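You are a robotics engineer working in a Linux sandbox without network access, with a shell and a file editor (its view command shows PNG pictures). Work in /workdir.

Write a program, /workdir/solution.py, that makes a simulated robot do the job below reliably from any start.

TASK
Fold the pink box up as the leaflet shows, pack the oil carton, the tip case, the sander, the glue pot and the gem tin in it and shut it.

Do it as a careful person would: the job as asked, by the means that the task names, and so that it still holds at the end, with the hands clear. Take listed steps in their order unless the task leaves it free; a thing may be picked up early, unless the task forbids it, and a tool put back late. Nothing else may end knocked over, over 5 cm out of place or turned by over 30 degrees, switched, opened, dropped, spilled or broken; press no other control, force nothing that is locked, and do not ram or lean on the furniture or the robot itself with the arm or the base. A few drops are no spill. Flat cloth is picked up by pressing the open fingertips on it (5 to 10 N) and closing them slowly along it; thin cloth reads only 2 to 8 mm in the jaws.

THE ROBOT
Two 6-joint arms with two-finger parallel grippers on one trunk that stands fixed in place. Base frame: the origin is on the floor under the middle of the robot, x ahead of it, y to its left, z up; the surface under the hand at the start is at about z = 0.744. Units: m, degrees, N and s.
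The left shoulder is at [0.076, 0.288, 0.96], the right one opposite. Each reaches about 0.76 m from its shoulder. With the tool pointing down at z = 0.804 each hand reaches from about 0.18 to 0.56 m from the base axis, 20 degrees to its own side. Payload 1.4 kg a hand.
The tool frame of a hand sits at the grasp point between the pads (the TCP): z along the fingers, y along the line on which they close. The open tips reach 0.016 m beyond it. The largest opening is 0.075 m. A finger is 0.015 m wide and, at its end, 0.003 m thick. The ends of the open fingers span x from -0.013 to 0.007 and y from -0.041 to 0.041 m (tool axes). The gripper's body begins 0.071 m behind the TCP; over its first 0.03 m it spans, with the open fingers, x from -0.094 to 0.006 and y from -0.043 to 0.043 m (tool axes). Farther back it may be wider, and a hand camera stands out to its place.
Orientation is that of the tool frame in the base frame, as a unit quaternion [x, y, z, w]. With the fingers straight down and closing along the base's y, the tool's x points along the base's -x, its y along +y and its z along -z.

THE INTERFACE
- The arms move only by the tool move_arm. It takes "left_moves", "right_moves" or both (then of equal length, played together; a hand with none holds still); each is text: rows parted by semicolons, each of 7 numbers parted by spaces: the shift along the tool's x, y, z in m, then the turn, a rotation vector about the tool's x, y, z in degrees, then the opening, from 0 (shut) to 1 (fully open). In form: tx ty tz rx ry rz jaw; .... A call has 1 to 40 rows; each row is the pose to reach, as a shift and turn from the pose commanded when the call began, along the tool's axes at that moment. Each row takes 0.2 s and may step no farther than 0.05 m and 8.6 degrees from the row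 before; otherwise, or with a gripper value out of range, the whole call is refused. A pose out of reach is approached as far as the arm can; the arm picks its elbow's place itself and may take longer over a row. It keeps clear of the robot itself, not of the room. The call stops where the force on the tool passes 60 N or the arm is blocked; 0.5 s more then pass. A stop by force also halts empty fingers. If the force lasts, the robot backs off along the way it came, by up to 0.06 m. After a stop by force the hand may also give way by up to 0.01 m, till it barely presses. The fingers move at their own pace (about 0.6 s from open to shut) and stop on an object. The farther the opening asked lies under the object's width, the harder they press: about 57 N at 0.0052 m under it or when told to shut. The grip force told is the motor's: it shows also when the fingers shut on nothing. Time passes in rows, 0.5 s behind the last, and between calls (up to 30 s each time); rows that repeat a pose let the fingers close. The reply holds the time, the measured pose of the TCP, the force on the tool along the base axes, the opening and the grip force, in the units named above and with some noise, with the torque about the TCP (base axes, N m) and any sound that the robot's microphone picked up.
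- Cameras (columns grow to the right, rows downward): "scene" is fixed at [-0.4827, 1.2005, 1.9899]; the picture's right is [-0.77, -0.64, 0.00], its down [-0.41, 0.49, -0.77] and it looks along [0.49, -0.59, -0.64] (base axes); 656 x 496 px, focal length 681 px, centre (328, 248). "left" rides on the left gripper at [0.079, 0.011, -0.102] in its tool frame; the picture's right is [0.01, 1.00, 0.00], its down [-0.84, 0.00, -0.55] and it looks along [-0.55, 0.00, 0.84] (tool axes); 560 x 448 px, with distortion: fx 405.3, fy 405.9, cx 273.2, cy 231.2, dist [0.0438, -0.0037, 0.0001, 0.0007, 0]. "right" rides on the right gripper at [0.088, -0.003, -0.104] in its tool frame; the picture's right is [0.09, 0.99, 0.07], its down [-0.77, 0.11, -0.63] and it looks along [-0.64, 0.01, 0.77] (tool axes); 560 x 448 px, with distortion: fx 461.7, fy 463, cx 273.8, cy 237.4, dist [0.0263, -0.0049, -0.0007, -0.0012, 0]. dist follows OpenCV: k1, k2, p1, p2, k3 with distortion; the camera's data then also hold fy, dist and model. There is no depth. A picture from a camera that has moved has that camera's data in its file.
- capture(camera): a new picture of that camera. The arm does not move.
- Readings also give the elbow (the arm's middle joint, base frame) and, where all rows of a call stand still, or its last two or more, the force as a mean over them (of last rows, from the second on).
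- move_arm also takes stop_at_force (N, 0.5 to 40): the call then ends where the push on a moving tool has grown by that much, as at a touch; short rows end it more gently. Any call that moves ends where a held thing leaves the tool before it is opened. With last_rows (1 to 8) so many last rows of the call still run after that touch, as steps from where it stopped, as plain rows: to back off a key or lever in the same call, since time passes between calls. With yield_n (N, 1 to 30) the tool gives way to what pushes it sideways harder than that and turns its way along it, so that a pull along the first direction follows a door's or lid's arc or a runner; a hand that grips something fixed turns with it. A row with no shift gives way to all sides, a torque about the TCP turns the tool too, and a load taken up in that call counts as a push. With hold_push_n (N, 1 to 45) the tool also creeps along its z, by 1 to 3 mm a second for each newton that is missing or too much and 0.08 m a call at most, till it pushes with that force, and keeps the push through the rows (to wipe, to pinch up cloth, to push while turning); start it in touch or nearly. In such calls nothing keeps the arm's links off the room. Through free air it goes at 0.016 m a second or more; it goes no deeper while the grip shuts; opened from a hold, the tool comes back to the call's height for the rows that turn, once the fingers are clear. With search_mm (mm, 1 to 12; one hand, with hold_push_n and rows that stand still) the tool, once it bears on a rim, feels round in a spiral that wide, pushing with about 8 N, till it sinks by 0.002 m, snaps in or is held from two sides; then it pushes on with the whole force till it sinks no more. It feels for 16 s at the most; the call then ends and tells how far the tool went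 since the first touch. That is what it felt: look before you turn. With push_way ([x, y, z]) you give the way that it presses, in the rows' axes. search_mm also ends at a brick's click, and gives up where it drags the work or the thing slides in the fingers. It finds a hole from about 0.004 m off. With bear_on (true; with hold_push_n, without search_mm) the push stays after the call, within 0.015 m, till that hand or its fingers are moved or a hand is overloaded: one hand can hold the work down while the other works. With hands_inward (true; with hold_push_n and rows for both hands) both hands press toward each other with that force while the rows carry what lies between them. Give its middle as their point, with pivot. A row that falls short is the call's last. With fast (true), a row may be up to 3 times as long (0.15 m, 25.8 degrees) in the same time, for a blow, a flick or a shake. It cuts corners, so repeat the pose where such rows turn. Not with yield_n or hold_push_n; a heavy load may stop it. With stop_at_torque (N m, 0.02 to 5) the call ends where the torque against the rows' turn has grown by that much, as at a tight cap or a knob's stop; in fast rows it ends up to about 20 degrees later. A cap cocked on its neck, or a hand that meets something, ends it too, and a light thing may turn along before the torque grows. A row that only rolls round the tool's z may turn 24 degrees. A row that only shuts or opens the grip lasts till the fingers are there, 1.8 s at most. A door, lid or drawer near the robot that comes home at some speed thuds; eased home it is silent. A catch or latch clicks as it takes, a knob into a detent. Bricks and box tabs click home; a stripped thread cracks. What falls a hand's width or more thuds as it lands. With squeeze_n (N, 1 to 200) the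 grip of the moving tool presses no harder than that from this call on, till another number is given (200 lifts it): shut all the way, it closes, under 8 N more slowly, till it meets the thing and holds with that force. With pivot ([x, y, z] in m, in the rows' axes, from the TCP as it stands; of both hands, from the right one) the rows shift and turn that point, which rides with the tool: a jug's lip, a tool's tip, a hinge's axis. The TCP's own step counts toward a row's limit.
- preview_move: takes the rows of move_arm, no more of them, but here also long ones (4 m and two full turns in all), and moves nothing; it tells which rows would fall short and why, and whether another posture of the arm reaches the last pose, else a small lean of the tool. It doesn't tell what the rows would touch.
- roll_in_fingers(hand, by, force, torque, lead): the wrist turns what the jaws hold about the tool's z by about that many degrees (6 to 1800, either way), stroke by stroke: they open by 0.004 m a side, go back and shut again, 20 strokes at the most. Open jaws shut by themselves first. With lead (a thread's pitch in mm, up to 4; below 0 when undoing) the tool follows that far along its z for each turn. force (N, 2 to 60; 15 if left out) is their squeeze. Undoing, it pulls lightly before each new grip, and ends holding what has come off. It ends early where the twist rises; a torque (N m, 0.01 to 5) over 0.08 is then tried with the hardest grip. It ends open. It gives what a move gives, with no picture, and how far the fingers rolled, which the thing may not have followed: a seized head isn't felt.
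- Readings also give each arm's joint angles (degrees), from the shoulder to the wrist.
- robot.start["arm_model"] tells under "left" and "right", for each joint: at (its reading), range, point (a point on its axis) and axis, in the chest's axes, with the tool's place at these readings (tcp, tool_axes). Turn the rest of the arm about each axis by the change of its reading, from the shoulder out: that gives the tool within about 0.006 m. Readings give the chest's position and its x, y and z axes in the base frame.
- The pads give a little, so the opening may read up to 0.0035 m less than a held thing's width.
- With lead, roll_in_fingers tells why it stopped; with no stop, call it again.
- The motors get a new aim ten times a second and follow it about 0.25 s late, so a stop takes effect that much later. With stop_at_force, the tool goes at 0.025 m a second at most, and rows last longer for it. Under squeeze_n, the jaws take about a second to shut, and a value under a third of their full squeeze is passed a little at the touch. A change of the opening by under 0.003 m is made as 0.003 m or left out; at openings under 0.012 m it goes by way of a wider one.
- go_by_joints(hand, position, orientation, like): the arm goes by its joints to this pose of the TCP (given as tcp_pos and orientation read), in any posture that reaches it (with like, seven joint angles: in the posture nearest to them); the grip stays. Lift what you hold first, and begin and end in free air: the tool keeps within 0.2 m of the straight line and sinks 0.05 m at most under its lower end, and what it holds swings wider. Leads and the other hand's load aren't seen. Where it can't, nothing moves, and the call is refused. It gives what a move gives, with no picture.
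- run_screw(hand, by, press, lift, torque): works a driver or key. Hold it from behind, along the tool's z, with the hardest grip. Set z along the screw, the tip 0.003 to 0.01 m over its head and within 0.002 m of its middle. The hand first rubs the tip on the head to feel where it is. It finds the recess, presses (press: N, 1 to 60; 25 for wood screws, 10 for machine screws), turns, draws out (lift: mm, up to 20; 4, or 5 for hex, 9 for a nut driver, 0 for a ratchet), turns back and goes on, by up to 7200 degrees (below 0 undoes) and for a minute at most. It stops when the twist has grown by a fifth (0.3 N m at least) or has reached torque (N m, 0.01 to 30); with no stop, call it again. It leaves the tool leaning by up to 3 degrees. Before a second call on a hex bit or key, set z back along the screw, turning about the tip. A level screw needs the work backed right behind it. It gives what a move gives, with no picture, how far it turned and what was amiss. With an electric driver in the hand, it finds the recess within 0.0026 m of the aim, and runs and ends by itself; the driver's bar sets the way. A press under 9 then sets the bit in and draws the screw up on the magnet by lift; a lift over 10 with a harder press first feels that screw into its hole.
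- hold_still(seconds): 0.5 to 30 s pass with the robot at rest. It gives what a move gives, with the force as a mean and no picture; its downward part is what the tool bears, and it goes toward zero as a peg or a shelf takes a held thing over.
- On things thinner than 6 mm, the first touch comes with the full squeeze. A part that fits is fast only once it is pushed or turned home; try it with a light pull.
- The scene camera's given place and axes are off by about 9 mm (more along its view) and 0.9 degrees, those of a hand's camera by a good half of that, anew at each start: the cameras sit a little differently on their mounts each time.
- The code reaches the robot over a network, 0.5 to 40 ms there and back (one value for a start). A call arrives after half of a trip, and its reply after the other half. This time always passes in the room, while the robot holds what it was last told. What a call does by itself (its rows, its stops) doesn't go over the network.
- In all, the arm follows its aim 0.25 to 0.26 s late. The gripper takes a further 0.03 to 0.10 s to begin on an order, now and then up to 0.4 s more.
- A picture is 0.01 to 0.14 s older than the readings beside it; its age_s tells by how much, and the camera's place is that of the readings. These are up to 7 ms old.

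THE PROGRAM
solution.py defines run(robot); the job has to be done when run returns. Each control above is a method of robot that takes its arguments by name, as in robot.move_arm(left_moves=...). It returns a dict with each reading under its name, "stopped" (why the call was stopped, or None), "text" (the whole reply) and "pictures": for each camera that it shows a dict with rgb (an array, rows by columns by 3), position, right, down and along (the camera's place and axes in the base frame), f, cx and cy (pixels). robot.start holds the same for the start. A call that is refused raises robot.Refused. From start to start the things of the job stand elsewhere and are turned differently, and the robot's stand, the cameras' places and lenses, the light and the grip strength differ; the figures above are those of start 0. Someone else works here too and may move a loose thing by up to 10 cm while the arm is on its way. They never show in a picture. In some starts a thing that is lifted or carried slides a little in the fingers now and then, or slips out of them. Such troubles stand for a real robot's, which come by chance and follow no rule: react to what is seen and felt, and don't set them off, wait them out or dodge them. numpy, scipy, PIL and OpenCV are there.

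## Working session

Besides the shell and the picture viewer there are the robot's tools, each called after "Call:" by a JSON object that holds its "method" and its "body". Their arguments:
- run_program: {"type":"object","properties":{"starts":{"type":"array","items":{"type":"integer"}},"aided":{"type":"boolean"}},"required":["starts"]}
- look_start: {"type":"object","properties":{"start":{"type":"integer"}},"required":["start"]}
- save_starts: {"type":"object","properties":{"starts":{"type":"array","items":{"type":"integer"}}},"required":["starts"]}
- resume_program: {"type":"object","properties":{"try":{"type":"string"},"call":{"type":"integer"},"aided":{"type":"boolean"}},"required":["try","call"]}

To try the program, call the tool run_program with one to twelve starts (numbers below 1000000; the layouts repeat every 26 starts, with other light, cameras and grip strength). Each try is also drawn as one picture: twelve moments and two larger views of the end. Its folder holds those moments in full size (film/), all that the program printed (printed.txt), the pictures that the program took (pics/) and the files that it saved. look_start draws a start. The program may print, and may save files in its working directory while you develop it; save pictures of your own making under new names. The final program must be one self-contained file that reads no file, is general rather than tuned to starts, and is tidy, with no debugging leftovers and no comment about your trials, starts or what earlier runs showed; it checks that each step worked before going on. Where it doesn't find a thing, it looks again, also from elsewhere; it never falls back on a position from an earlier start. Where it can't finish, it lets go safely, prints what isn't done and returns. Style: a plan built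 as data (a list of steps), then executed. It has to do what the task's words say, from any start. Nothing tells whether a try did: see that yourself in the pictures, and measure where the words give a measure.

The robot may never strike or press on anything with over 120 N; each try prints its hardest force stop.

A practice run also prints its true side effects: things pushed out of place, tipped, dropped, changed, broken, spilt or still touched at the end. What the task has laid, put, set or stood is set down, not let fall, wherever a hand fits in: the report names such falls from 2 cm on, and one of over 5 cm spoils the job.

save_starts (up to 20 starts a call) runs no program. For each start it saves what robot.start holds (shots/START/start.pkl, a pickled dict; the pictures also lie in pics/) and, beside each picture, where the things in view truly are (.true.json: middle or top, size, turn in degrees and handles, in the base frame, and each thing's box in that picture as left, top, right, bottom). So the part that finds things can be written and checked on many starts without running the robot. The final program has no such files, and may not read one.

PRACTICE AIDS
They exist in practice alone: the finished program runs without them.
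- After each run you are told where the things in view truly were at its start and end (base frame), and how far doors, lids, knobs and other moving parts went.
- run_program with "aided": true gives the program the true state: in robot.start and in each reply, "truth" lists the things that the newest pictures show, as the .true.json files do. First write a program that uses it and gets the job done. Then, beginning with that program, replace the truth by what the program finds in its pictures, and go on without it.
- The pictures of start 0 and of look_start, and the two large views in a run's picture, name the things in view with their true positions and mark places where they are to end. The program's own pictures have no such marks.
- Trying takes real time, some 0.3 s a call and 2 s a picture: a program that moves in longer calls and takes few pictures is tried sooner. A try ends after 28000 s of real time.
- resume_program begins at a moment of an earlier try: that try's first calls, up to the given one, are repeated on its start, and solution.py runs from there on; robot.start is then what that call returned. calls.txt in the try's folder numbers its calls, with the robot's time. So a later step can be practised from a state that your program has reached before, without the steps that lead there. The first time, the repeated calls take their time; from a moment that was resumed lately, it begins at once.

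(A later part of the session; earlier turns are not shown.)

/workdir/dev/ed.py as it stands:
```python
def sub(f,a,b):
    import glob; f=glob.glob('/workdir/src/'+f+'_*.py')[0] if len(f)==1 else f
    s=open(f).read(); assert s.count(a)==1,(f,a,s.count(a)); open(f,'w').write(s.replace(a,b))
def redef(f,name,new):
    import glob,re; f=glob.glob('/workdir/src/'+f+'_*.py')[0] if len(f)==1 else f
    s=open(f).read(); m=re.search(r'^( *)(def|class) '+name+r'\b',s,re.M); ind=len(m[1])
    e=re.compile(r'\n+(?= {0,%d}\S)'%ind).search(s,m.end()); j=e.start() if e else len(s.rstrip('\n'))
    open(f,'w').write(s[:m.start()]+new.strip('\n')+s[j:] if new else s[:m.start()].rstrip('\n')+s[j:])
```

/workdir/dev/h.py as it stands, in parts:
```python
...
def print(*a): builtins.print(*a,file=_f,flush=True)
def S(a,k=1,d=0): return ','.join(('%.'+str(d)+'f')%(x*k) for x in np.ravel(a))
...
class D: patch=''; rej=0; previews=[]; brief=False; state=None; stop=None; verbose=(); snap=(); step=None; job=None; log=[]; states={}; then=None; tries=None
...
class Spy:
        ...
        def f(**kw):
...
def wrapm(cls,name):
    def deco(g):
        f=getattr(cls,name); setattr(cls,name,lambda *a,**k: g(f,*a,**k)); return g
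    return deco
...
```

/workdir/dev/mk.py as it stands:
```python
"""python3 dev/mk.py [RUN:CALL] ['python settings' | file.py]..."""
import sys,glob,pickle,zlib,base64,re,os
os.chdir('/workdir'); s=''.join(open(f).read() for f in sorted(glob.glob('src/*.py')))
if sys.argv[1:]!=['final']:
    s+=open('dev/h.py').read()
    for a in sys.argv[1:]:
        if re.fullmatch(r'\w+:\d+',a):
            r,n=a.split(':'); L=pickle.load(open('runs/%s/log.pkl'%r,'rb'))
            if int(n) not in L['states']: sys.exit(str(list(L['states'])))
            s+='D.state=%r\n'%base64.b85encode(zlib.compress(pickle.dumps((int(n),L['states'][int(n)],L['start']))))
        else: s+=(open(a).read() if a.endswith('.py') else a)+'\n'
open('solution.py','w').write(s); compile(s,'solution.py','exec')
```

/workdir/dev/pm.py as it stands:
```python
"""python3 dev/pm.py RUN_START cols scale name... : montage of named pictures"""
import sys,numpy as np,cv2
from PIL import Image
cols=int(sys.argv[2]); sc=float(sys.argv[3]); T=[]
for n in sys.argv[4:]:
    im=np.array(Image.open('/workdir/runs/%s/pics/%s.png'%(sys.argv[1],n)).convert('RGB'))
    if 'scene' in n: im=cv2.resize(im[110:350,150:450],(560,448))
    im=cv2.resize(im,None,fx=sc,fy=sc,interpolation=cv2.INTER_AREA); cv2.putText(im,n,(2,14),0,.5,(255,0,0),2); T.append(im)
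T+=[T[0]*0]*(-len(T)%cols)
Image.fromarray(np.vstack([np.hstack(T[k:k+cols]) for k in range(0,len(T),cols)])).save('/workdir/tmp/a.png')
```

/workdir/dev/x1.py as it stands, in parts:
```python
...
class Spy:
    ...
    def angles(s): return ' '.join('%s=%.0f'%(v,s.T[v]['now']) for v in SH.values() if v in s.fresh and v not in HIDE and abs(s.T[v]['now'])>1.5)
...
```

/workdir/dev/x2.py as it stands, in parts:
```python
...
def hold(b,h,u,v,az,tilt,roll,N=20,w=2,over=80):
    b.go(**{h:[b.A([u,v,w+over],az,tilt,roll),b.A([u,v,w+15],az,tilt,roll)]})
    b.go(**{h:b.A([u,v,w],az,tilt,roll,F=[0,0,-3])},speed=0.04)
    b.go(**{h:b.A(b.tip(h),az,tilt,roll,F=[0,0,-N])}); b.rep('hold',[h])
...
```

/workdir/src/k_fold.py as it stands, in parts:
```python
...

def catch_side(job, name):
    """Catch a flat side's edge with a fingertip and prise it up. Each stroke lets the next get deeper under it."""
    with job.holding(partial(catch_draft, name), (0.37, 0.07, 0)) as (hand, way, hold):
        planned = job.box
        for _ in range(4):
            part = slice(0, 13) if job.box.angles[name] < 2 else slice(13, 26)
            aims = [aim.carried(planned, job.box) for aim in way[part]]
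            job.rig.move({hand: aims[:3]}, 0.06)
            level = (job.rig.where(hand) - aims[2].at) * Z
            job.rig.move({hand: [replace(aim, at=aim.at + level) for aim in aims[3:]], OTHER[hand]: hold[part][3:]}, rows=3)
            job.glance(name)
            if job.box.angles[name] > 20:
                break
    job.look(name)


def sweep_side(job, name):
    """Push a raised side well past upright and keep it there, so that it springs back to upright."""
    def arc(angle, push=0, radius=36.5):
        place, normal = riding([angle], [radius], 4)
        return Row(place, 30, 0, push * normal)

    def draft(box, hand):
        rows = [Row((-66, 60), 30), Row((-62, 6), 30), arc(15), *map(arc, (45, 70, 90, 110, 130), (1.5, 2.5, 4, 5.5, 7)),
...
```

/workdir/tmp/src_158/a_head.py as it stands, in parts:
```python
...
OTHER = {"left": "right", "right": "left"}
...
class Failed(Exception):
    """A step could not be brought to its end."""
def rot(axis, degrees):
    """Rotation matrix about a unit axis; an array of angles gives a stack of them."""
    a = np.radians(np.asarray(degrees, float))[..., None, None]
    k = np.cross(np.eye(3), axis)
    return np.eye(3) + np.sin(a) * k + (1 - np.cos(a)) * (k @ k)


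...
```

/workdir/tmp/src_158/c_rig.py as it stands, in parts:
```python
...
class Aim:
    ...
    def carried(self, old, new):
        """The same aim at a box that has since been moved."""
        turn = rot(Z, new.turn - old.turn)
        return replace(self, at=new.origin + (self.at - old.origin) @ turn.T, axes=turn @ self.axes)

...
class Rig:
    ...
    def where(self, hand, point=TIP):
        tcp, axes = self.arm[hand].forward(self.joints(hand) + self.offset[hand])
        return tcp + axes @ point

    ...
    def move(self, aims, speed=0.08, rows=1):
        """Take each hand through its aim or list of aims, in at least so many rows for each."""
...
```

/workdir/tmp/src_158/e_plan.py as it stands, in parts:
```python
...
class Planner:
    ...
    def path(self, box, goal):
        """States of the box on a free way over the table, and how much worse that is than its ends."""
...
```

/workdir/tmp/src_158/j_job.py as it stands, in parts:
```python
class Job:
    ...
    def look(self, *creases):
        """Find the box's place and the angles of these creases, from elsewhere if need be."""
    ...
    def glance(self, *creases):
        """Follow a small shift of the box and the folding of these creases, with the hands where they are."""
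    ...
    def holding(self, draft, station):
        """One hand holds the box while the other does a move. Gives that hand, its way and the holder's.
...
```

View /workdir/tmp/a.png

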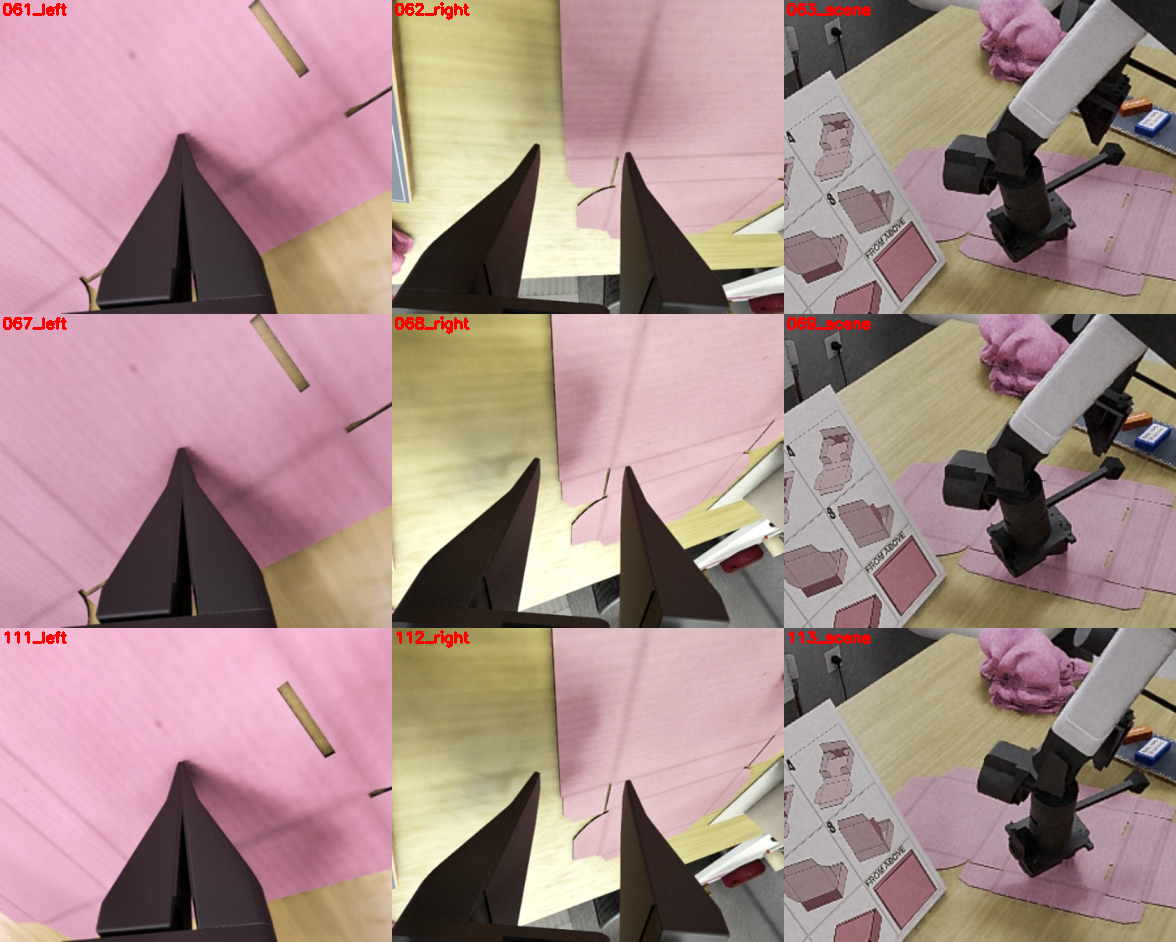

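```bash
cd /workdir && cat dev/h.py; cat dev/L.sh; cat src/c_*.py
```

```text
# ---------------- dev harness ----------------
import builtins, pickle, time, base64, zlib, traceback
np.set_printoptions(precision=4, suppress=True, linewidth=200)
_f=open('log.txt','w')
def print(*a): builtins.print(*a,file=_f,flush=True)
def S(a,k=1,d=0): return ','.join(('%.'+str(d)+'f')%(x*k) for x in np.ravel(a))
SH={'left side':'LS','right side':'RS','left front ear':'LFE','right front ear':'RFE','left back ear':'LBE','right back ear':'RBE','front wall':'FW','wall top':'WT','inner wall':'IW','back wall':'BW','lid':'LID','left wing':'LW','right wing':'RW','flap':'FL'}
def tname(n): return n.replace('pink box ','').replace('lid wing','wing').replace('lid flap','flap')
class D: patch=''; rej=0; previews=[]; brief=False; state=None; stop=None; verbose=(); snap=(); step=None; job=None; log=[]; states={}; then=None; tries=None
def plain(o):
    if type(o).__name__ in ('Box','Block','Aim','Good'): return ('@',type(o).__name__,{k:plain(getattr(o,k)) for k in o.__dataclass_fields__})
    if isinstance(o,dict): return {k:plain(v) for k,v in o.items()}
    return o.copy() if isinstance(o,(np.ndarray,set,list)) else o
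def fancy(o):
    if isinstance(o,tuple) and len(o)==3 and isinstance(o[0],str) and o[0]=='@': return globals()[o[1]](**fancy(o[2]))
    if isinstance(o,dict): return {k:fancy(v) for k,v in o.items()}
    return o.copy() if isinstance(o,(np.ndarray,set,list)) else o
def getstate(j): return {n:{k:plain(v) for k,v in vars(o).items() if k not in ('rig','eyes','planner','robot','reply','arm','random')} for n,o in dict(j=j,rig=j.rig,eyes=j.eyes,planner=j.planner).items()}
def setstate(j,s):
    for n,o in dict(j=j,rig=j.rig,eyes=j.eyes,planner=j.planner).items(): vars(o).update(fancy(s[n]))
    for h in HANDS: j.rig.arm[h].shift=j.eyes.known[j.eyes.errors(h)][12:15]
class Spy:
    keys=['t','chest position','chest axes']+[h+'_'+k for h in HANDS for k in 'tcp_pos,orientation,contact_force,ft_torque,gripper_width,grip_force,joint angles,elbow'.split(',')]
    def __init__(s,robot): s.r=robot; s.start=dict(robot.start); s.Refused=robot.Refused; s.last=robot.start; s.T={}; s.n=0; s.when={}; s.moved=0; s.see(robot.start)
    def see(s,r):
        for t in r.get('truth',[]): s.T[tname(t['name'])]=t; s.when[tname(t['name'])]=s.n
    def fresh(s,k): return s.when.get(k,-1)>=s.moved
    def __getattr__(s,n):
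        def f(**kw):
            s.n+=1; r=getattr(s.r,n)(**kw)
            if n in ('move_arm','hold_still','go_by_joints'): s.moved=s.n
            s.see(r)
            if n=='capture': D.log.append(dict(n=s.n,h=kw['camera'],pic={k:v for k,v in r['pictures'][kw['camera']].items() if k!='rgb'},truth=r.get('truth'),read={k:v for k,v in s.last.items() if k not in('pictures','truth')},state=getstate(D.job),step=D.step))
            elif n!='preview_move':
                s.last=r
                ex=[l for l in r['text'].split('\n') if l.split(':')[0] not in s.keys and 'joints allow' not in l and 'stops so far' not in l and 'mean force' not in l]
                if ex: print('  !!',s.n,*[e[:110] for e in ex])
            else: D.rej+='fall short' in r['text']; D.previews.append((dict(D.job.rig.sent),kw,r['text']))
            return r
        return f
def wrapm(cls,name):
    def deco(g):
        f=getattr(cls,name); setattr(cls,name,lambda *a,**k: g(f,*a,**k)); return g
    return deco
SEEN={}
def tangles(sp,est=None):
    out=[]
    for k,a in SH.items():
        t=sp.T[k]['now'] if sp.fresh(k) else None; e=est[k] if est else None
        old=SEEN.get((k,est is None),(0,0))
        if (t is not None and abs(t-old[0])>2.5) or (est and abs(e-old[1])>2.5):
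            SEEN[k,est is None]=(old[0] if t is None else t,e); out.append(a+'='+('%.0f/'%e if est else '')+('?' if t is None else '%.0f'%t))
    return ' '.join(out)
@wrapm(Job,'adopt')
def _(f,j,box,share,*a):
    sp=j.rig.robot; t=sp.T.get('pink box'); d=''
    if t and sp.fresh('pink box'): d='d %s,%.1f'%(S(box.origin-t['centre'],1000),wrap(box.turn-t['yaw']-90))+(' tilt%d'%t['tilt'] if t['tilt']>1 else '')
    print('  %s v%d %.2f (%s,%.0f)'%(traceback.extract_stack()[-3].name,len(D.log),share,S(box.origin[:2],1000),box.turn),d,tangles(sp,box.angles)); return f(j,box,share,*a)
@wrapm(Job,'choose')
def _(f,p,boxes,strokes):
    r=f(p,boxes,strokes); D.costs.append(r[0]); return r
D.costs=[]
@wrapm(Job,'stand')
def _(f,j,draft,*a):
    D.costs=[]; D.rej=0; t=time.process_time(); D.move=getattr(draft,'func',draft).__qualname__.split('.')[0]; print(' >',D.move,'#%d'%j.rig.robot.n); r=f(j,draft,*a); print('  .stand',list(r[2] or '-')[0],S(D.costs[:24],1,1).replace('inf','-'),'rej%d'%D.rej,'%.0fs'%(time.process_time()-t)); return r
D.move=None
@wrapm(Job,'shift')
def _(f,j,goal): print('  shift to',S(goal.origin[:2],1000),'%.0f'%goal.turn); m=D.move; D.move='shift'; f(j,goal); D.move=m
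@wrapm(Rig,'move')
def _(f,rig,aims,*a,**k):
    if D.move not in D.verbose: return f(rig,aims,*a,**k)
    W={h:w if isinstance(w,list) else [w] for h,w in aims.items()}; box=D.job.box; B=rot(Z,box.turn); sp=rig.robot
    for i in range(max(map(len,W.values()))):
        f(rig,{h:w[min(i,len(w)-1)] for h,w in W.items()},*a,**k)
        for c in D.snap: sp.capture(camera=list(W)[0] if c=='hand' else c)
        if D.brief: print('    ',S((rig.where(list(W)[0])-rig.aim[list(W)[0]].about(TIP).at)@B,1000),tangles(sp),'\\'); continue
        print('    %d'%sp.n,*['%s %s e%s g%.1f'%(h[0],S((rig.aim[h].about(TIP).at-box.origin)@B,1000),S((rig.where(h,rig.aim[h].point)-rig.aim[h].at)@B,1000),rig.gap(h)*1000) for h in W],tangles(sp))
@wrapm(Rig,'travel')
def _(f,rig,route,aims):
    f(rig,route,aims)
    for h in aims:
        e=rig.where(h)-rig.aim[h].about(TIP).at
        if np.linalg.norm(e)>0.012: print('  off',h,S(e,1000))
_sight=sight
def sight(j,views):
    seen=_sight(j,views); sp=j.rig.robot; o=[]
    for k,g in seen.items():
        t=sp.T.get(k); b=sp.T.get('pink box')
        o.append(k[:3]+(' %s,%.0f'%(S((g.origin-t['centre'])[:2],1000),0 if g.round else wrap(g.turn-t['yaw'],180)) if t and sp.fresh(k) else ' ('+S(g.origin[:2],1000)+')'))
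        if floor_at(j,g.origin)==j.planner.table+CARD: o.append('IN '+S(((g.origin-j.box.origin)@rot(Z,j.box.turn))[:2],1000))
    print('  sight v%d'%len(D.log),*o); return seen
@wrapm(Job,'expect')
def _(f,j,hand,*a):
    if not .0018<j.rig.gap(hand)<.0025: print('    gap %.1f'%(j.rig.gap(hand)*1000),'\\')
    f(j,hand,*a)
@wrapm(Rig,'gap')
def _(f,rig,hand):
    if traceback.extract_stack(limit=3)[0].name in ('crimp_tab','lock_front'): print('    gap %.1f'%(f(rig,hand)*1000),S(rig.where(hand)-rig.aim[hand].at,1000))
    return f(rig,hand)
@wrapm(Rig,'settle')
def _(f,rig,hand,aims,*a):
    r=f(rig,hand,aims,*a); print('    settle',S(rig.aim[hand].at-aims[-1].at,1000),'e',S(-r,1000),'\\'); return r
def mark(j): D.states[j.rig.robot.n]=getstate(j)
@wrapm(Job,'look')
def _(f,j,*a,**k): f(j,*a,**k); mark(j)
def run(robot):
    sp=Spy(robot)
    if D.state:
        n,st,start=pickle.loads(zlib.decompress(base64.b85decode(D.state))); sp.n=n; now=sp.start; sp.start=start
    j=D.job=Job(sp)
    if D.state: j.rig.reply=now; setstate(j,st); exec(D.patch)
    try:
        for step in PLAN:
            if step.subject==D.stop: break
            if step.subject in j.achieved: continue
            D.step=step.subject; mark(j); print('==',step.subject,'#%d t%.0f cpu%.0f'%(sp.n,sp.last['t'],time.process_time()))
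            if not carry_out(j,replace(step,tries=D.tries or step.tries)): print('GAVE UP',step.subject); j.let_go(); D.then=None; break
        mark(j); print('== end #%d t%.0f cpu%.0f'%(sp.n,sp.last['t'],time.process_time()))
        if D.then: D.then(j); mark(j); print('== then #%d'%sp.n)
    except Exception: print(traceback.format_exc()[-700:])
    start={k:({c:{a:b for a,b in p.items() if a!='rgb'} for c,p in v.items()} if k=='pictures' else v) for k,v in sp.start.items() if k!='truth'}
    pickle.dump(dict(previews=D.previews,log=D.log,states=D.states,start=start),open('log.pkl','wb'))
# L.sh RUN_START from to lines width
sed -n "/$2/,/$3/p" /workdir/runs/$1/log.txt | sed -e ':a' -e '/\\$/N; s/\\\n */ /; ta' | grep -v "${6:-^$}" | sed -E 's/ d -?[0-9]+,-?[0-9]+,-?[0-9]+,-?[0-9.]+//' | cut -c1-${5:-130} | head -$4; echo
@dataclass
class Aim:
    """Where a point of the tool is to be, and the force with which it is to push there.

    While a move is being chosen, places and axes are stacks: one entry for each candidate."""

    at: np.ndarray
    axes: np.ndarray
    jaw: float = 0.0
    force: np.ndarray = field(default_factory=lambda: np.zeros(3))
    point: np.ndarray = field(default_factory=TIP.copy)

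    def about(self, point):
        return replace(self, at=self.at + self.axes @ (point - self.point), point=point)

    def shifted(self, by):
        return replace(self, at=self.at + by, force=np.zeros(3))

    def carried(self, old, new):
        """The same aim at a box that has since been moved."""
        turn = rot(Z, new.turn - old.turn)
        return replace(self, at=new.origin + (self.at - old.origin) @ turn.T, axes=turn @ self.axes)

    def pick(self, index):
        return replace(self, at=self.at[index] if self.at.ndim > 1 else self.at, axes=self.axes[index])

    @property
    def pose(self):
        return self.at - self.axes @ self.point, self.axes


class Rig:
    """Both arms, commanded by aims in the base frame."""

    FRICTION = np.array([0.1, 0.5, 0.25, 0.3, 0.2, 0.3])  # degrees by which a joint trails

    def __init__(self, robot):
        self.robot, self.reply = robot, robot.start
        self.arm = {h: Arm(robot.start, h) for h in HANDS}
        self.offset = {h: np.zeros(6) for h in HANDS}  # true joint angles less their readings
        self.sent = {h: self.reading(h) for h in HANDS}
        self.lead = {h: np.zeros(6) for h in HANDS}
        self.aim = {h: Aim(self.where(h), self.axes(h), 1.0) for h in HANDS}
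        self.squeeze, self.clicks = 200, 0
        self.adrift = False  # after a stop, the poses that the robot counts from are known only roughly

    def reading(self, hand):
        return (np.array(self.reply[hand + "_tcp_pos"]),
                Rotation.from_quat(self.reply[hand + "_orientation"]).as_matrix())

    def joints(self, hand):
        arm, (tcp, axes) = self.arm[hand], self.reading(hand)
        q = arm.inverse(tcp + arm.shift, axes)[0]
        return q + arm.sag(q)

    def axes(self, hand):
        return self.arm[hand].forward(self.joints(hand) + self.offset[hand])[1]

    def where(self, hand, point=TIP):
        tcp, axes = self.arm[hand].forward(self.joints(hand) + self.offset[hand])
        return tcp + axes @ point

    def gap(self, hand):
        return self.reply[hand + "_gripper_width"]

    def course(self, hand, first, last, rows):
        """Poses to command on the straight way between two aims."""
        arm, first = self.arm[hand], first.about(last.point)
        s = np.linspace(0, 1, rows + 1)[:, None]
        at = first.at + s * (last.at - first.at)
        axes = first.axes @ unrotvec(s * rotvec(first.axes.T @ last.axes))
        q = arm.inverse(at - axes @ last.point, axes)[0]
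        return self.command(hand, q, arm.strain(q, at, first.force + s * (last.force - first.force)),
                            first.jaw + s[:, 0] * (last.jaw - first.jaw))

    def command(self, hand, q, strain, jaws):
        """Poses to command so that the joints, soft and with friction, pass through these angles."""
        steps, q = np.diff(q, axis=0), (q + strain)[1:]
        for k, step in enumerate(steps):
            self.lead[hand] = np.clip(self.lead[hand] + 2 * step, -self.FRICTION, self.FRICTION)
            q[k] += self.lead[hand]
        return list(zip(*self.commanded(hand, q), jaws[1:]))

    def commanded(self, hand, q):
        """The pose to ask for, so that the joints' aims are truly these angles."""
        arm = self.arm[hand]
        q = q - arm.sag(q) - self.offset[hand]
        tcp, axes = arm.forward(np.clip(q, arm.limits[:, 0] + 0.5, arm.limits[:, 1] - 0.5))
        return tcp - arm.shift, axes

    def travel(self, route, aims):
        """Take the arms through rows of joint angles (left, then right) to these aims."""
        if self.adrift:
            self.anchor()
        poses = {h: self.command(h, route[:, HANDS.index(h)], 0, [a.jaw] * len(route)) for h, a in aims.items()}
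        self.aim.update(aims)
        self.send(poses)

    def move(self, aims, speed=0.08, rows=1):
        """Take each hand through its aim or list of aims, in at least so many rows for each."""
        ways = {h: a if isinstance(a, list) else [a] for h, a in aims.items()}
        poses = {h: [] for h in ways}
        for k in range(max(map(len, ways.values()))):
            ends = {h: way[min(k, len(way) - 1)] for h, way in ways.items()}
            need = [rows]
            for h, end in ends.items():
                now = self.aim[h].about(end.point)
                need += [np.linalg.norm(end.at - now.at) / (0.2 * speed),
                         np.degrees(np.linalg.norm(rotvec(now.axes.T @ end.axes))) / 7.5,
                         np.linalg.norm(end.force - now.force) / 5]
            for h, end in ends.items():
                poses[h] += self.course(h, self.aim[h], end, int(np.ceil(max(need))))
                self.aim[h] = end
        self.send(poses)

    def settle(self, hand, aims):
        """Go through these aims, making up in free air for what the joints' friction leaves. Returns the last miss."""
        offset = np.zeros(3)
        for aim in aims:
            offset[2] = 0
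            for _ in range(4):
                self.move({hand: replace(aim, at=aim.at + offset)}, 0.04, 3)
                miss = aim.at - self.where(hand, aim.point)
                if aim.force.any() or abs(miss).max() < 0.0025:
                    break
                offset = np.clip(offset + 0.7 * miss, -0.008, 0.008)
        return miss

    def insist(self, hand, aims):
        """Go through these aims, pushing harder or softer till the hand truly gets to each.

        What it needs more along one aim's push, it needs along the next one's too."""
        extra, most = np.zeros(3), np.array([5, 5, 15])
        for before, aim in zip(aims[:1] + aims, aims):
            extra = np.clip(extra @ unit(before.force) * unit(aim.force), -most, most)
            for _ in range(9):
                self.move({hand: replace(aim, force=aim.force + extra)}, 0.06, 3)
                miss = aim.at - self.where(hand, aim.point)
                extra = np.clip(extra + miss * [150, 150, 300 if miss[2] < 0 else 150], -most, most)
                if abs(miss).max() < 0.004:
                    break

    def spell(self, hand, poses):
        """Rows of text for poses; the rotation vectors run on smoothly beyond half a turn."""
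        (origin, axes), last, rows = self.sent[hand], np.zeros(3), []
        for place, turned, jaw in poses:
            turn = np.degrees(rotvec(axes.T @ turned))
            last = min(turn, turn - 360 * turn / max(np.linalg.norm(turn), 1e-9), key=lambda t: np.linalg.norm(t - last))
            rows.append(" ".join(f"{v:.5f}" for v in (*(place - origin) @ axes, *last, jaw)))
        return "; ".join(rows)

    def allows(self, route, ways, spare=0.0):
        """Whether the robot's own check lets the arms take this route and then these ways, with room to spare to its body."""
        moves = {}
        for h, way in ways.items():
            q = [*route[np.unique(np.linspace(1, len(route) - 1, 40 - len(way)).astype(int)), HANDS.index(h)],
                 *(self.arm[h].led(replace(aim, at=aim.at - spare * X)) for aim in way)]
            moves[h + "_moves"] = self.spell(h, [(*self.commanded(h, row), way[0].jaw) for row in q])
        try:
            return "fall short" not in self.robot.preview_move(**moves)["text"]
        except self.robot.Refused:
            return False

    def send(self, poses):
        """Play commanded poses, split so that no row and no call is too long."""
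        count = max(map(len, poses.values()))
        rows, before = [], dict(self.sent)
        for row in zip(*(poses.get(h, [(*self.sent[h], self.aim[h].jaw)] * count) for h in HANDS)):
            row = dict(zip(HANDS, row))
            steps = {h: (p - before[h][0], rotvec(before[h][1].T @ r)) for h, (p, r, _) in row.items()}
            parts = 1 + int(max(max(np.linalg.norm(d) / 0.049, np.degrees(np.linalg.norm(t)) / 8.4)
                                for d, t in steps.values()))
            for s in np.arange(1, parts + 1) / parts:
                rows.append({h: (before[h][0] + s * d, before[h][1] @ unrotvec(s * t), row[h][2])
                             for h, (d, t) in steps.items()})
            before = row
        for k in range(0, len(rows), 40):
            moves = {h + "_moves": self.spell(h, [row[h] for row in rows[k:k + 40]]) for h in HANDS}
            self.reply = self.robot.move_arm(**moves, squeeze_n=self.squeeze)
            self.sent = {h: pose[:2] for h, pose in rows[k:k + 40][-1].items()}
            self.clicks += self.reply["text"].count("click")
            if self.reply["stopped"] or "out of reach" in self.reply["text"]:
                return self.carry_on(rows[k:])

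    def carry_on(self, rows):
        """After a call that ended early: go on if only the card has left the fingers."""
        why = self.reply["stopped"] or "a pose was out of reach"
        harmless = re.search(r"row (\d+).*left the tool", why)
        self.sent, self.adrift = {h: self.reading(h) for h in HANDS}, True
        if not harmless:
            self.relax()
            raise Failed(why)
        self.send({h: [row[h] for row in rows[int(harmless[1]) - 1:]] for h in HANDS})

    def anchor(self):
        """Command the last poses outright."""
        with suppress(self.robot.Refused):
            for h, (place, axes) in self.sent.items():
                self.reply = self.robot.go_by_joints(hand=h, position=place.tolist(), like=self.reply[h + "_joint angles"],
                                                     orientation=Rotation.from_matrix(axes).as_quat().tolist())
            self.adrift = False

    def relax(self):
        """Command both hands to where they are."""
        self.sent = {h: self.reading(h) for h in HANDS}
        self.aim = {h: Aim(self.where(h), self.axes(h), min(self.gap(h) / OPENING, 1)) for h in HANDS}
        self.anchor()

    def wait(self, seconds):
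        self.reply = self.robot.hold_still(seconds=seconds)
```

```bash
cd /workdir && python3 dev/mk.py "D.tries=1; D.verbose=('catch_draft',); D.stop='right front ear'"
```

```text
(no output)
```

Call:
{"method": "run_program", "body": {"starts": [210], "aided": true}}

```text
start 210: the program ran to its end; ended at 117 s after 141 calls; force stops 0; side effects: none; picture: runs/159_start210/film.png
truly, at the start (base frame, m): pink box middle [0.451, 0.2, 0.741], turned -82.0 degrees; oil carton middle [0.339, -0.073, 0.757], turned -93.0 degrees; pink box inside top [0.452, 0.2, 0.742], turned -82.0 degrees; tip case middle [0.419, -0.074, 0.756], turned -98.0 degrees; sander middle [0.466, -0.109, 0.757], turned 50.0 degrees; glue pot middle [0.517, -0.117, 0.757], turned -18.0 degrees; gem tin middle [0.552, -0.156, 0.757], turned -85.0 degrees; kit goods board middle [0.461, -0.094, 0.744], turned 76.0 degrees; pink box inner wall middle [0.297, 0.179, 0.741], turned to -0.0 degrees (shut 90.0, open 0.0); pink box right front ear middle [0.365, 0.067, 0.741], turned to -0.0 degrees (shut 90.0, open 0.0); pink box wall top middle [0.324, 0.183, 0.741], turned to -0.0 degrees (shut 90.0, open 0.0); pink box front wall middle [0.351, 0.187, 0.741], turned to -0.0 degrees (shut 90.0, open 0.0); pink box right side middle [0.467, 0.08, 0.741], turned to 0.0 degrees (shut 90.0, open 0.0); pink box left front ear middle [0.333, 0.306, 0.741], turned to -0.0 degrees (shut 90.0, open 0.0); pink box left side middle [0.435, 0.32, 0.741], turned to 0.0 degrees (shut 90.0, open 0.0); pink box right back ear middle [0.566, 0.094, 0.741], turned to 0.0 degrees (shut 90.0, open 0.0)
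truly, at the end (base frame, m): pink box middle [0.451, 0.2, 0.741], turned -82.0 degrees; oil carton middle [0.339, -0.073, 0.757], turned -93.0 degrees; pink box inside top [0.453, 0.2, 0.742], turned -82.0 degrees; tip case middle [0.419, -0.074, 0.756], turned -98.0 degrees; sander middle [0.466, -0.109, 0.757], turned 50.0 degrees; glue pot middle [0.517, -0.117, 0.757], turned -18.0 degrees; gem tin middle [0.552, -0.156, 0.757], turned -85.0 degrees; pink box front wall middle [0.351, 0.187, 0.741], turned to 0.0 degrees (shut 90.0, open 0.0); pink box wall top middle [0.324, 0.183, 0.741], turned to -0.0 degrees (shut 90.0, open 0.0); pink box right front ear middle [0.365, 0.067, 0.741], turned to 0.0 degrees (shut 90.0, open 0.0); pink box inner wall middle [0.297, 0.18, 0.741], turned to -0.0 degrees (shut 90.0, open 0.0); pink box left side middle [0.435, 0.319, 0.741], turned to 0.0 degrees (shut 90.0, open 0.0); pink box right side middle [0.467, 0.08, 0.741], turned to 0.1 degrees (shut 90.0, open 0.0); pink box left front ear middle [0.333, 0.306, 0.741], turned to -0.0 degrees (shut 90.0, open 0.0); pink box back wall middle [0.551, 0.213, 0.741], turned to 0.0 degrees (shut 90.0, open 0.0); kit goods board middle [0.461, -0.094, 0.744], turned 76.0 degrees
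truly, parts that move: pink box inner wall turns from 90 (shut) to 0 (open) degrees: -0 at the start, -0 to -0 on the way, -0 at the end; pink box right front ear turns from 90 (shut) to 0 (open) degrees: -0 at the start, -0 to -0 on the way, 0 at the end; pink box wall top turns from 90 (shut) to 0 (open) degrees: -0 at the start, -0 to -0 on the way, -0 at the end; pink box front wall turns from 90 (shut) to 0 (open) degrees: -0 at the start, -0 to -0 on the way, 0 at the end; pink box right side turns from 90 (shut) to 0 (open) degrees: 0 at the start, 0 to 11.7 on the way, 0.1 at the end; pink box left front ear turns from 90 (shut) to 0 (open) degrees: -0 at the start, -0 to -0 on the way, -0 at the end; pink box left side turns from 90 (shut) to 0 (open) degrees: 0 at the start, 0 to 0 on the way, 0 at the end; pink box right back ear turns from 90 (shut) to 0 (open) degrees: 0 at the start, 0 to 0 on the way, 0 at the end
```

```bash
cd /workdir && head -62 runs/159_start210/log.txt | cut -c1-110
```

```text
== blank #0 t0 cpu1
  survey v16 0.79 (443,202,8) d -8,2,1,0.1 
  survey v22 0.80 (442,203,8) d -9,3,-2,-0.1 
  look v25 0.82 (442,202,8) d -9,2,-1,-0.2 
== left side and right side #49 t28 cpu10
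 > catch_draft #53
  .stand right -,0.3 rej0 2s
    57 l 0,60,13 e-2,-0,-1 g0.0 
    58 l 0,60,1 e-3,1,-1 g0.0 
    59 l 0,60,1 e-4,3,-6 g0.0 
  glance v28 0.85 (441,203,8) d -10,3,-0,0.0 
    63 r -0,-132,53 e-0,-0,-1 g45.0 
    64 r -0,-132,16 e-1,-0,-0 g45.0 
    65 r -0,-132,3 e-5,-2,1 g45.0 
    66 r -0,-124,4 e-1,4,3 g45.0 l 0,60,1 e-2,5,-5 g0.0 
    67 r 0,-120,4 e2,12,5 g45.0 l 0,60,1 e-3,3,-4 g0.0 
    68 r 0,-120,4 e-1,29,6 g45.0 l 0,60,1 e-3,2,-4 g0.0 
    69 r 0,-120,4 e-18,107,29 g45.0 l 0,60,1 e-3,0,-4 g0.0 
    70 r 0,-120,15 e-7,116,54 g45.0 l 0,60,1 e-3,0,-4 g0.0 
    71 r 0,-120,22 e-7,116,53 g45.0 l 0,60,1 e-3,0,-4 g0.0 
    72 r 0,-120,29 e-7,116,52 g45.0 l 0,60,1 e-3,0,-4 g0.0 
    73 r 0,-120,36 e-7,117,52 g45.0 l 0,60,1 e-3,0,-4 g0.0 
    74 r -0,-113,28 e-3,4,-1 g45.0 l 0,60,1 e-2,4,-4 g0.0 
    75 r -0,-144,45 e1,1,-0 g45.0 l 0,60,1 e-2,4,-4 g0.0 
  glance v31 0.85 (441,202,8) d -10,2,0,-0.0 
    79 r -0,-132,53 e-0,-2,-1 g45.0 
    80 r -0,-132,16 e-3,-1,-1 g45.0 
    81 r -0,-132,3 e-6,-3,1 g45.0 
    82 r -0,-124,4 e-2,3,2 g45.2 l -0,61,1 e-2,4,-4 g0.0 
    83 r 0,-120,4 e-3,1,2 g45.2 l -0,61,1 e-2,2,-4 g0.0 
    84 r 0,-120,4 e-3,3,2 g45.4 l -0,61,1 e-3,2,-3 g0.0 
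    85 r 0,-120,4 e-5,8,3 g46.2 l -0,61,1 e-2,0,-3 g0.0 
    86 r 0,-120,15 e-3,9,-3 g46.4 l -0,61,1 e-2,0,-3 g0.0 RS=4
    87 r 0,-120,22 e-4,9,-4 g46.2 l -0,61,1 e-2,0,-3 g0.0 RS=11
    88 r 0,-120,29 e-12,112,49 g45.0 l -0,61,1 e-2,-0,-3 g0.0 RS=0
    89 r 0,-120,36 e-10,115,50 g45.0 l -0,61,1 e-2,-0,-3 g0.0 
    90 r 0,-113,28 e0,3,2 g45.0 l -0,61,1 e-2,4,-4 g0.0 
    91 r 0,-144,44 e0,0,0 g45.0 l -0,61,1 e-2,4,-4 g0.0 
  glance v34 0.85 (442,202,8) d -9,2,0,-0.1 
    95 r -0,-132,53 e-1,-2,-2 g45.0 
    96 r -0,-132,16 e-2,-1,-1 g45.0 
    97 r -0,-132,3 e-5,-4,0 g45.0 
    98 r -0,-124,4 e-1,1,1 g45.0 l -0,61,1 e-2,2,-4 g0.0 
    99 r -0,-120,4 e-1,2,2 g45.2 l -0,61,1 e-2,2,-3 g0.0 
    100 r -0,-120,4 e-1,3,3 g45.4 l -0,61,1 e-2,2,-4 g0.0 
    101 r -0,-120,4 e-3,9,4 g46.2 l -0,61,1 e-2,-0,-3 g0.0 
    102 r -0,-120,15 e-2,9,-3 g46.2 l -0,61,1 e-2,-0,-3 g0.0 RS=3
    103 r -0,-120,22 e-2,9,-3 g46.2 l -0,61,1 e-2,-0,-3 g0.0 RS=11
    104 r -0,-120,29 e-13,114,49 g45.0 l -0,61,1 e-2,-0,-3 g0.0 RS=0
    105 r -0,-120,36 e-10,116,50 g45.0 l -0,61,1 e-2,-0,-3 g0.0 
    106 r -0,-113,28 e-0,3,-0 g45.0 l -0,61,1 e-2,3,-4 g0.0 
    107 r -0,-144,44 e0,-1,-1 g45.0 l -0,61,1 e-2,3,-4 g0.0 
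  glance v37 0.85 (442,202,8) d -9,2,1,-0.1 
    111 r -0,-132,53 e-1,0,-2 g45.0 
    112 r -0,-132,16 e-1,1,-2 g45.0 
    113 r -0,-132,3 e-4,-4,1 g45.0 
    114 r -0,-124,4 e-2,0,1 g45.0 l -0,61,0 e-2,3,-4 g0.0 
    115 r 0,-120,4 e-2,2,1 g45.2 l -0,61,0 e-2,3,-3 g0.0 
    116 r 0,-120,4 e-2,3,2 g45.4 l -0,61,0 e-2,2,-3 g0.0 
    117 r 0,-120,4 e-3,8,3 g46.2 l -0,61,0 e-2,-0,-2 g0.0 
    118 r 0,-120,15 e-3,9,-5 g46.2 l -0,61,0 e-2,0,-3 g0.0 
    119 r 0,-120,22 e-3,10,-3 g46.2 l -0,61,0 e-2,0,-3 g0.0 RS=12
```

```bash
cd /workdir && tail -75 runs/158_start212/calls.txt | awk '{printf "%s:%s ",$1,substr($4,1,4)}'; echo; ls runs/158_start212/pics | grep png | tail -30 | tr '\n' ' '; cat src/e_*.py
```

```text
462:move 463:capt 464:capt 465:capt 466:move 467:move 468:move 469:move 470:move 471:prev 472:prev 473:move 474:capt 475:capt 476:capt 477:prev 478:prev 479:move 480:move 481:capt 482:capt 483:capt 484:move 485:move 486:move 487:move 488:move 489:prev 490:prev 491:move 492:capt 493:capt 494:capt 495:prev 496:prev 497:move 498:move 499:capt 500:capt 501:capt 502:move 503:move 504:move 505:move 506:move 507:prev 508:prev 509:move 510:capt 511:capt 512:capt 513:prev 514:prev 515:move 516:move 517:capt 518:capt 519:capt 520:move 521:move 522:move 523:move 524:move 525:prev 526:prev 527:move 528:capt 529:capt 530:capt 531:go_b 532:go_b 533:move 534:move 535:go_b 536:go_b 
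470_left.png 471_right.png 472_scene.png 481_left.png 482_right.png 483_scene.png 488_left.png 489_right.png 490_scene.png 499_left.png 500_right.png 501_scene.png 506_left.png 507_right.png 508_scene.png 517_left.png 518_right.png 519_scene.png 524_left.png 525_right.png 526_scene.png 535_left.png 536_right.png 537_scene.png 542_left.png 543_right.png 544_scene.png 553_left.png 554_right.png 555_scene.png 

@dataclass
class Stroke:
    """Candidates for one hand's way: its aims, what each candidate costs, and the panels it may touch."""

    hand: str
    aims: list
    cost: np.ndarray
    touches: tuple = ()
    margin: float = 0.0  # room to leave beyond the usual
    boxes: list = ()  # states of the box to keep clear of, in place of those of the move


def shortfall(room, wanted):
    """Penalty that is 0 with the wanted room, 1 with none, and grows fast beyond."""
    lack = np.maximum(1 - room / wanted, 0)
    return lack ** 2 + 4 * np.maximum(lack - 0.8, 0)


def beyond_ends(penalties):
    """By how much the penalties along each way exceed those at its two ends."""
    return np.maximum(penalties - penalties[:, [0, -1]].max(1, keepdims=True), 0)


class Planner:
    """Chooses poses and routes that keep the arms clear of each other, the box and the room."""

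    BODY = [Block(np.eye(3), np.zeros(3), np.array(low), np.array(high)) for low, high in (
        ((-0.13, -0.4, 0.86), (0.14, 0.4, 0.93)), ((-0.08, -0.08, 0), (0.08, 0.08, 1.8)),
        ((0, 0.25, 0.92), (0.17, 0.35, 1.05)), ((0, -0.35, 0.92), (0.17, -0.25, 1.05)))]
    USABLE = 6.0  # highest cost of a way that may be taken
    WANTED = np.where(np.arange(len(Arm.RADII)) < Arm.FINGERS, 0.008, 0.02)

    def __init__(self, rig):
        self.rig, self.obstacles, self.table = rig, {}, TABLE
        self.edge = 0, 0  # of the table: how far ahead of the robot it runs, and its slope
        self.shunned = []  # hands and joint angles with which a move has come to grief
        self.random = np.random.default_rng(0)

    def clearance(self, balls, box, touches=()):
        """Free room around each ball."""
        room = balls[..., 2] - self.table
        for name in touches:
            room = np.minimum(room, (box.slab(name) if name in PANELS else self.obstacles[name]).distance(balls))
        if touches:
            room[..., Arm.RADII < 0.009] = 1
        for block in (*self.BODY, *(b for n, b in self.obstacles.items() if n not in touches),
                      *(box.slab(name) for name in PANELS if name not in touches)):
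            room = np.minimum(room, block.distance(balls))
        return room - Arm.RADII

    @staticmethod
    def gap(first, second):
        """Least room between two arms' balls."""
        big = (Arm.RADII > 0.007) | (Arm.RADII < 0.0035)
        a, b, radii = first[..., big, :], second[..., big, :], Arm.RADII[big]
        squares = (a * a).sum(-1)[..., None] + (b * b).sum(-1)[..., None, :] - 2 * a @ np.swapaxes(b, -1, -2)
        return (np.sqrt(np.abs(squares)) - radii[:, None] - radii).min((-1, -2))

    def rate(self, stroke, boxes, keep):
        """The best candidates of a stroke: index, cost, and the balls as they stand and as commanded."""
        arm = self.rig.arm[stroke.hand]
        q, room = map(np.array, zip(*(arm.inverse(*aim.pose) for aim in stroke.aims)))
        cost = stroke.cost + shortfall(room.min(0), 10) + (((q[0] - self.rig.joints(stroke.hand)) / 500) ** 2).sum(1)
        cost += sum(np.exp(-(((q[0] - joints) / 35) ** 2).sum(1)) for hand, joints in self.shunned if hand == stroke.hand)
        best = np.argsort(cost + 0.3 * self.random.random(len(cost)))[:np.clip((cost < cost.min() + 2).sum(), keep, 800)]
        cost, worst, balls = cost[best], 0, []
        for joints, aim, box in zip(q[:, best], (aim.pick(best) for aim in stroke.aims), stroke.boxes or boxes):
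            led = joints + arm.strain(joints, aim.at, aim.force) - self.rig.offset[stroke.hand]
            balls.append([arm.balls(joints, aim.jaw), arm.balls(led, aim.jaw) - arm.shift])
            ends = np.minimum(led - arm.limits[:, 0], arm.limits[:, 1] - led).min(-1)
            body = np.min([block.distance(balls[-1][1]) - Arm.RADII for block in self.BODY], (0, 2))
            near = shortfall(self.clearance(balls[-1][0], box, stroke.touches), self.WANTED + stroke.margin).max(-1)
            worst = np.maximum(worst, near + shortfall(ends, 4) + shortfall(body, 0.03))
        order = np.argsort(cost + worst)[:keep]
        return best[order], (cost + worst)[order], np.moveaxis(np.array(balls, np.float32), 2, 0)[order]

    def ranking(self, boxes, strokes):
        """Costs and ways of the usable pairs of two strokes' candidates, the best first."""
        index, cost, balls = self.rate(strokes[0], boxes, 12)
        if cost[0] > self.USABLE:
            return
        others, extra, beside = self.rate(strokes[1], boxes, 500)
        total, checked = cost[:, None] + extra + 0.15, set()
        while total.min() < self.USABLE:
            i, k = np.unravel_index(total.argmin(), total.shape)
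            if i in checked:
                yield total[i, k], {s.hand: [aim.pick(n) for aim in s.aims] for s, n in zip(strokes, (index[i], others[k]))}
                total[:, k] = np.inf
                total[i] += np.inf if len(index) > 1 else 0
            else:
                gaps = np.array([self.gap(balls[i], other).min(0) for other in beside]) - [0, 0.012]
                total[i] += shortfall(gaps, np.array([0.035, 0.018])).max(-1) - 0.15
                checked.add(i)

    def overhang(self, places, least=0.064):
        """Penalty for the box's middle near the table's edge."""
        return shortfall(places[..., 0] - self.edge[0] - self.edge[1] * places[..., 1] - least, 0.03)

    def crowding(self, box, poses):
        """Penalty for the box at poses (x, y, heading) near other things."""
        places = np.concatenate([poses[..., :2], np.full_like(poses[..., :1], box.origin[2])], -1)
        rim = (box.rim - box.origin) @ rot(Z, box.turn - poses[..., 2]) + places[..., None, :]
        room = np.min([block.distance(rim) for block in self.obstacles.values()], 0)
        return shortfall(room.min(-1), 0.03) + 0.5 * (room < 0.003).sum(-1)

    def path(self, box, goal):
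        """States of the box on a free way over the table, and how much worse that is than its ends."""
        ends = np.array([[*b.origin[:2], b.turn] for b in (box, goal)])
        s = np.linspace(0, 1, 9)[:, None]
        bulges = np.c_[tuple(grid((0, -0.03, 0.03, -0.06, 0.06), (0, -0.03, 0.03, 0.06), (0, -12, 12)))]
        poses = ends[0] + s * (ends[1] - ends[0]) + 4 * s * (1 - s) * bulges[:, None]
        price = beyond_ends(self.crowding(box, poses) + self.overhang(poses, 0.025)).max(1)
        best = np.argmin(price + np.abs(bulges) @ [2, 2, 0.005])
        return [box.moved(*pose) for pose in poses[best]], price[best]

    def stations(self, box, wish):
        """Free places for the box, spreading out from the wished one. It can be turned only by a standing side."""
        turns = range(-60, 81, 10) if box.standing else [box.turn]
        poses = np.c_[tuple(grid(np.arange(0.3, 0.53, 0.02), np.arange(0, 0.31, 0.02), turns))]
        bad, scale = self.crowding(box, poses) + self.overhang(poses), np.array([0.04, 0.07, 20])
        score = np.linalg.norm((poses - wish) / scale, axis=1) + 4 * bad + 100 * (bad > 0.7)
        for _ in range(60):
            best = np.argmin(score)
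            if score[best] < 100 and self.path(box, box.moved(*poses[best]))[1] < 1.5:
                yield box.moved(*poses[best])
            score += 3 * np.exp(-(((poses - poses[best]) / scale) ** 2).sum(1))

    def route(self, aims, box):
        """Rows of joint angles that take the hands to these aims through free air."""
        rig = self.rig
        ends = np.array([[rig.arm[h].inverse(*a.get(h, rig.aim[h]).pose)[0] for h in HANDS] for a in ({}, aims)])
        moving = np.ptp(ends, axis=0).max(1, keepdims=True) > 0

        def curve(bulges, count):
            s = np.linspace(0, 1, count)[:, None, None]
            bulge = (1 - s) * bulges[:, :1] + s * bulges[:, 1:]
            return ends[0] + s * (ends[1] - ends[0]) + 4 * s * (1 - s) * bulge

        def price(bulges):
            q = curve(bulges, 26)
            balls = [rig.arm[h].balls(q[:, :, k], max(rig.aim[h].jaw, aims.get(h, rig.aim[h]).jaw))
                     for k, h in enumerate(HANDS)]
            bad, touching = shortfall(self.gap(*balls), 0.04), 0
            for k, h in enumerate(HANDS):
                if h in aims:
                    (low, high), room = rig.arm[h].limits.T, self.clearance(balls[k], box)
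                    bad += shortfall(np.minimum(q[:, :, k] - low, high - q[:, :, k]).min(-1), 5)
                    bad += shortfall(room.min(-1), 0.025)
                    touching += beyond_ends(shortfall(room, 0.006)).max(-1)
            return (beyond_ends(bad) + touching).sum(1)

        best, spread = np.zeros((1, 2, 2, 6)), 16
        for _ in range(6 if price(best)[0] > 0.02 else 0):
            tries = best + spread * moving * self.random.normal(size=(60, 2, 2, 6)) * np.linspace(0, 1, 60)[:, None, None, None]
            best, spread = tries[[np.argmin(price(tries) + (tries ** 2).sum((1, 2, 3)) / 2e4)]], spread * 0.8
        fine = curve(best, 200)[0]
        way = np.r_[0, np.cumsum((np.abs(np.diff(fine, axis=0)) / [6, 7, 7, 8, 8, 8]).max((1, 2)))]
        eased = (1 - np.cos(np.linspace(0, np.pi, int(way[-1] * 1.2) + 4))) / 2
        return fine[np.minimum(np.searchsorted(way, eased * way[-1]), 199)], price(best)[0]
```

```bash
cd /workdir && python3 dev/pm.py 158_start212 3 0.6 506_left 507_right 508_scene 542_left 543_right 544_scene; python3 - <<'E'
import sys
sys.path.insert(0,'dev')
from ed import *
redef('k','catch_side','''def catch_side(job, name):
    """Catch a flat side's edge with a fingertip and prise it up. Each stroke lets the next get deeper under it."""
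    with job.holding(partial(catch_draft, name), (0.37, 0.07, 0)) as (hand, way, hold):
        rig, planned, weight = job.rig, job.box, 0
        for _ in range(6):
            part = slice(0, 13) if job.box.angles[name] < 2 else slice(13, 26)
            aims = [aim.carried(planned, job.box) for aim in way[part]]
            rig.move({hand: aims[:3]}, 0.06)
            aims = [replace(aim, at=aim.at + (rig.where(hand) - aims[2].at) * Z) for aim in aims]
            aims[3:6] = [replace(aim, force=aim.force - weight * Z) for aim in aims[3:6]]
            rig.move({hand: aims[3:6], OTHER[hand]: hold[part][3:6]}, rows=3)
            if np.linalg.norm(rig.where(hand) - aims[5].at) > 0.014:  # it has slid over the edge
                weight += 0.5
                rig.move({hand: aims[-2:]}, rows=3)
                continue
            rig.move({hand: aims[6:], OTHER[hand]: hold[part][6:]}, rows=3)
            job.glance(name)
            if job.box.angles[name] > 20:
                break
    job.look(name)
    if job.box.angles[name] < planned.angles[name] + 2:
        raise Failed(f"the {name} does not rise")
''')
E
python3 dev/mk.py "D.verbose=('catch_draft',); D.stop='right front ear'; D.brief=True"
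```

```text
(no output)
```

View /workdir/tmp/a.png

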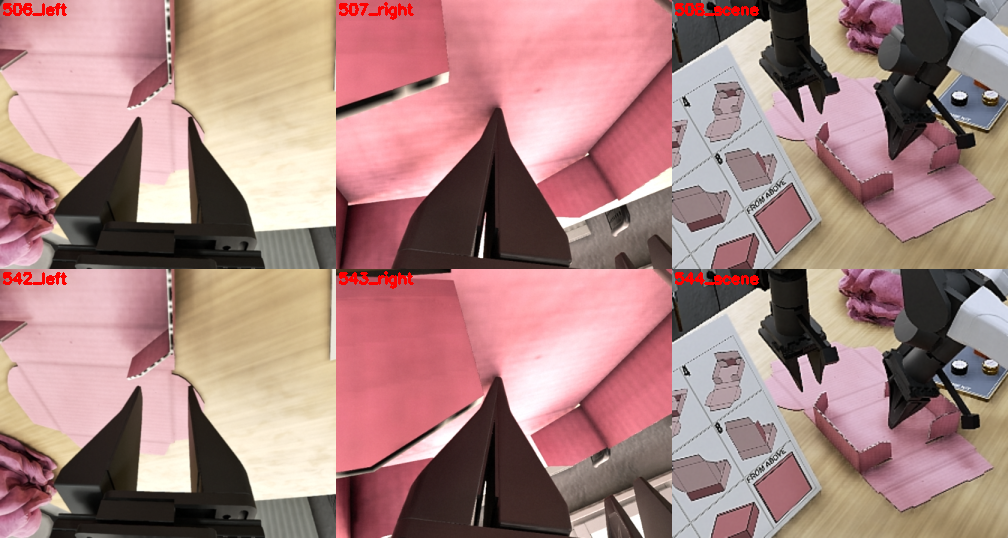

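```bash
cd /workdir && cat >> dev/h.py <<'E'
@wrapm(Rig,'where')
def _(f,rig,hand,*a):
    r=f(rig,hand,*a)
    if traceback.extract_stack(limit=3)[0].name=='catch_side' and rig.aim[hand].force[:2].any(): print('    at',S((r-rig.aim[hand].at)@rot(Z,D.job.box.turn),1000),'\\')
    return r
E
python3 dev/mk.py "D.stop='front wall'"
```

```text
(no output)
```

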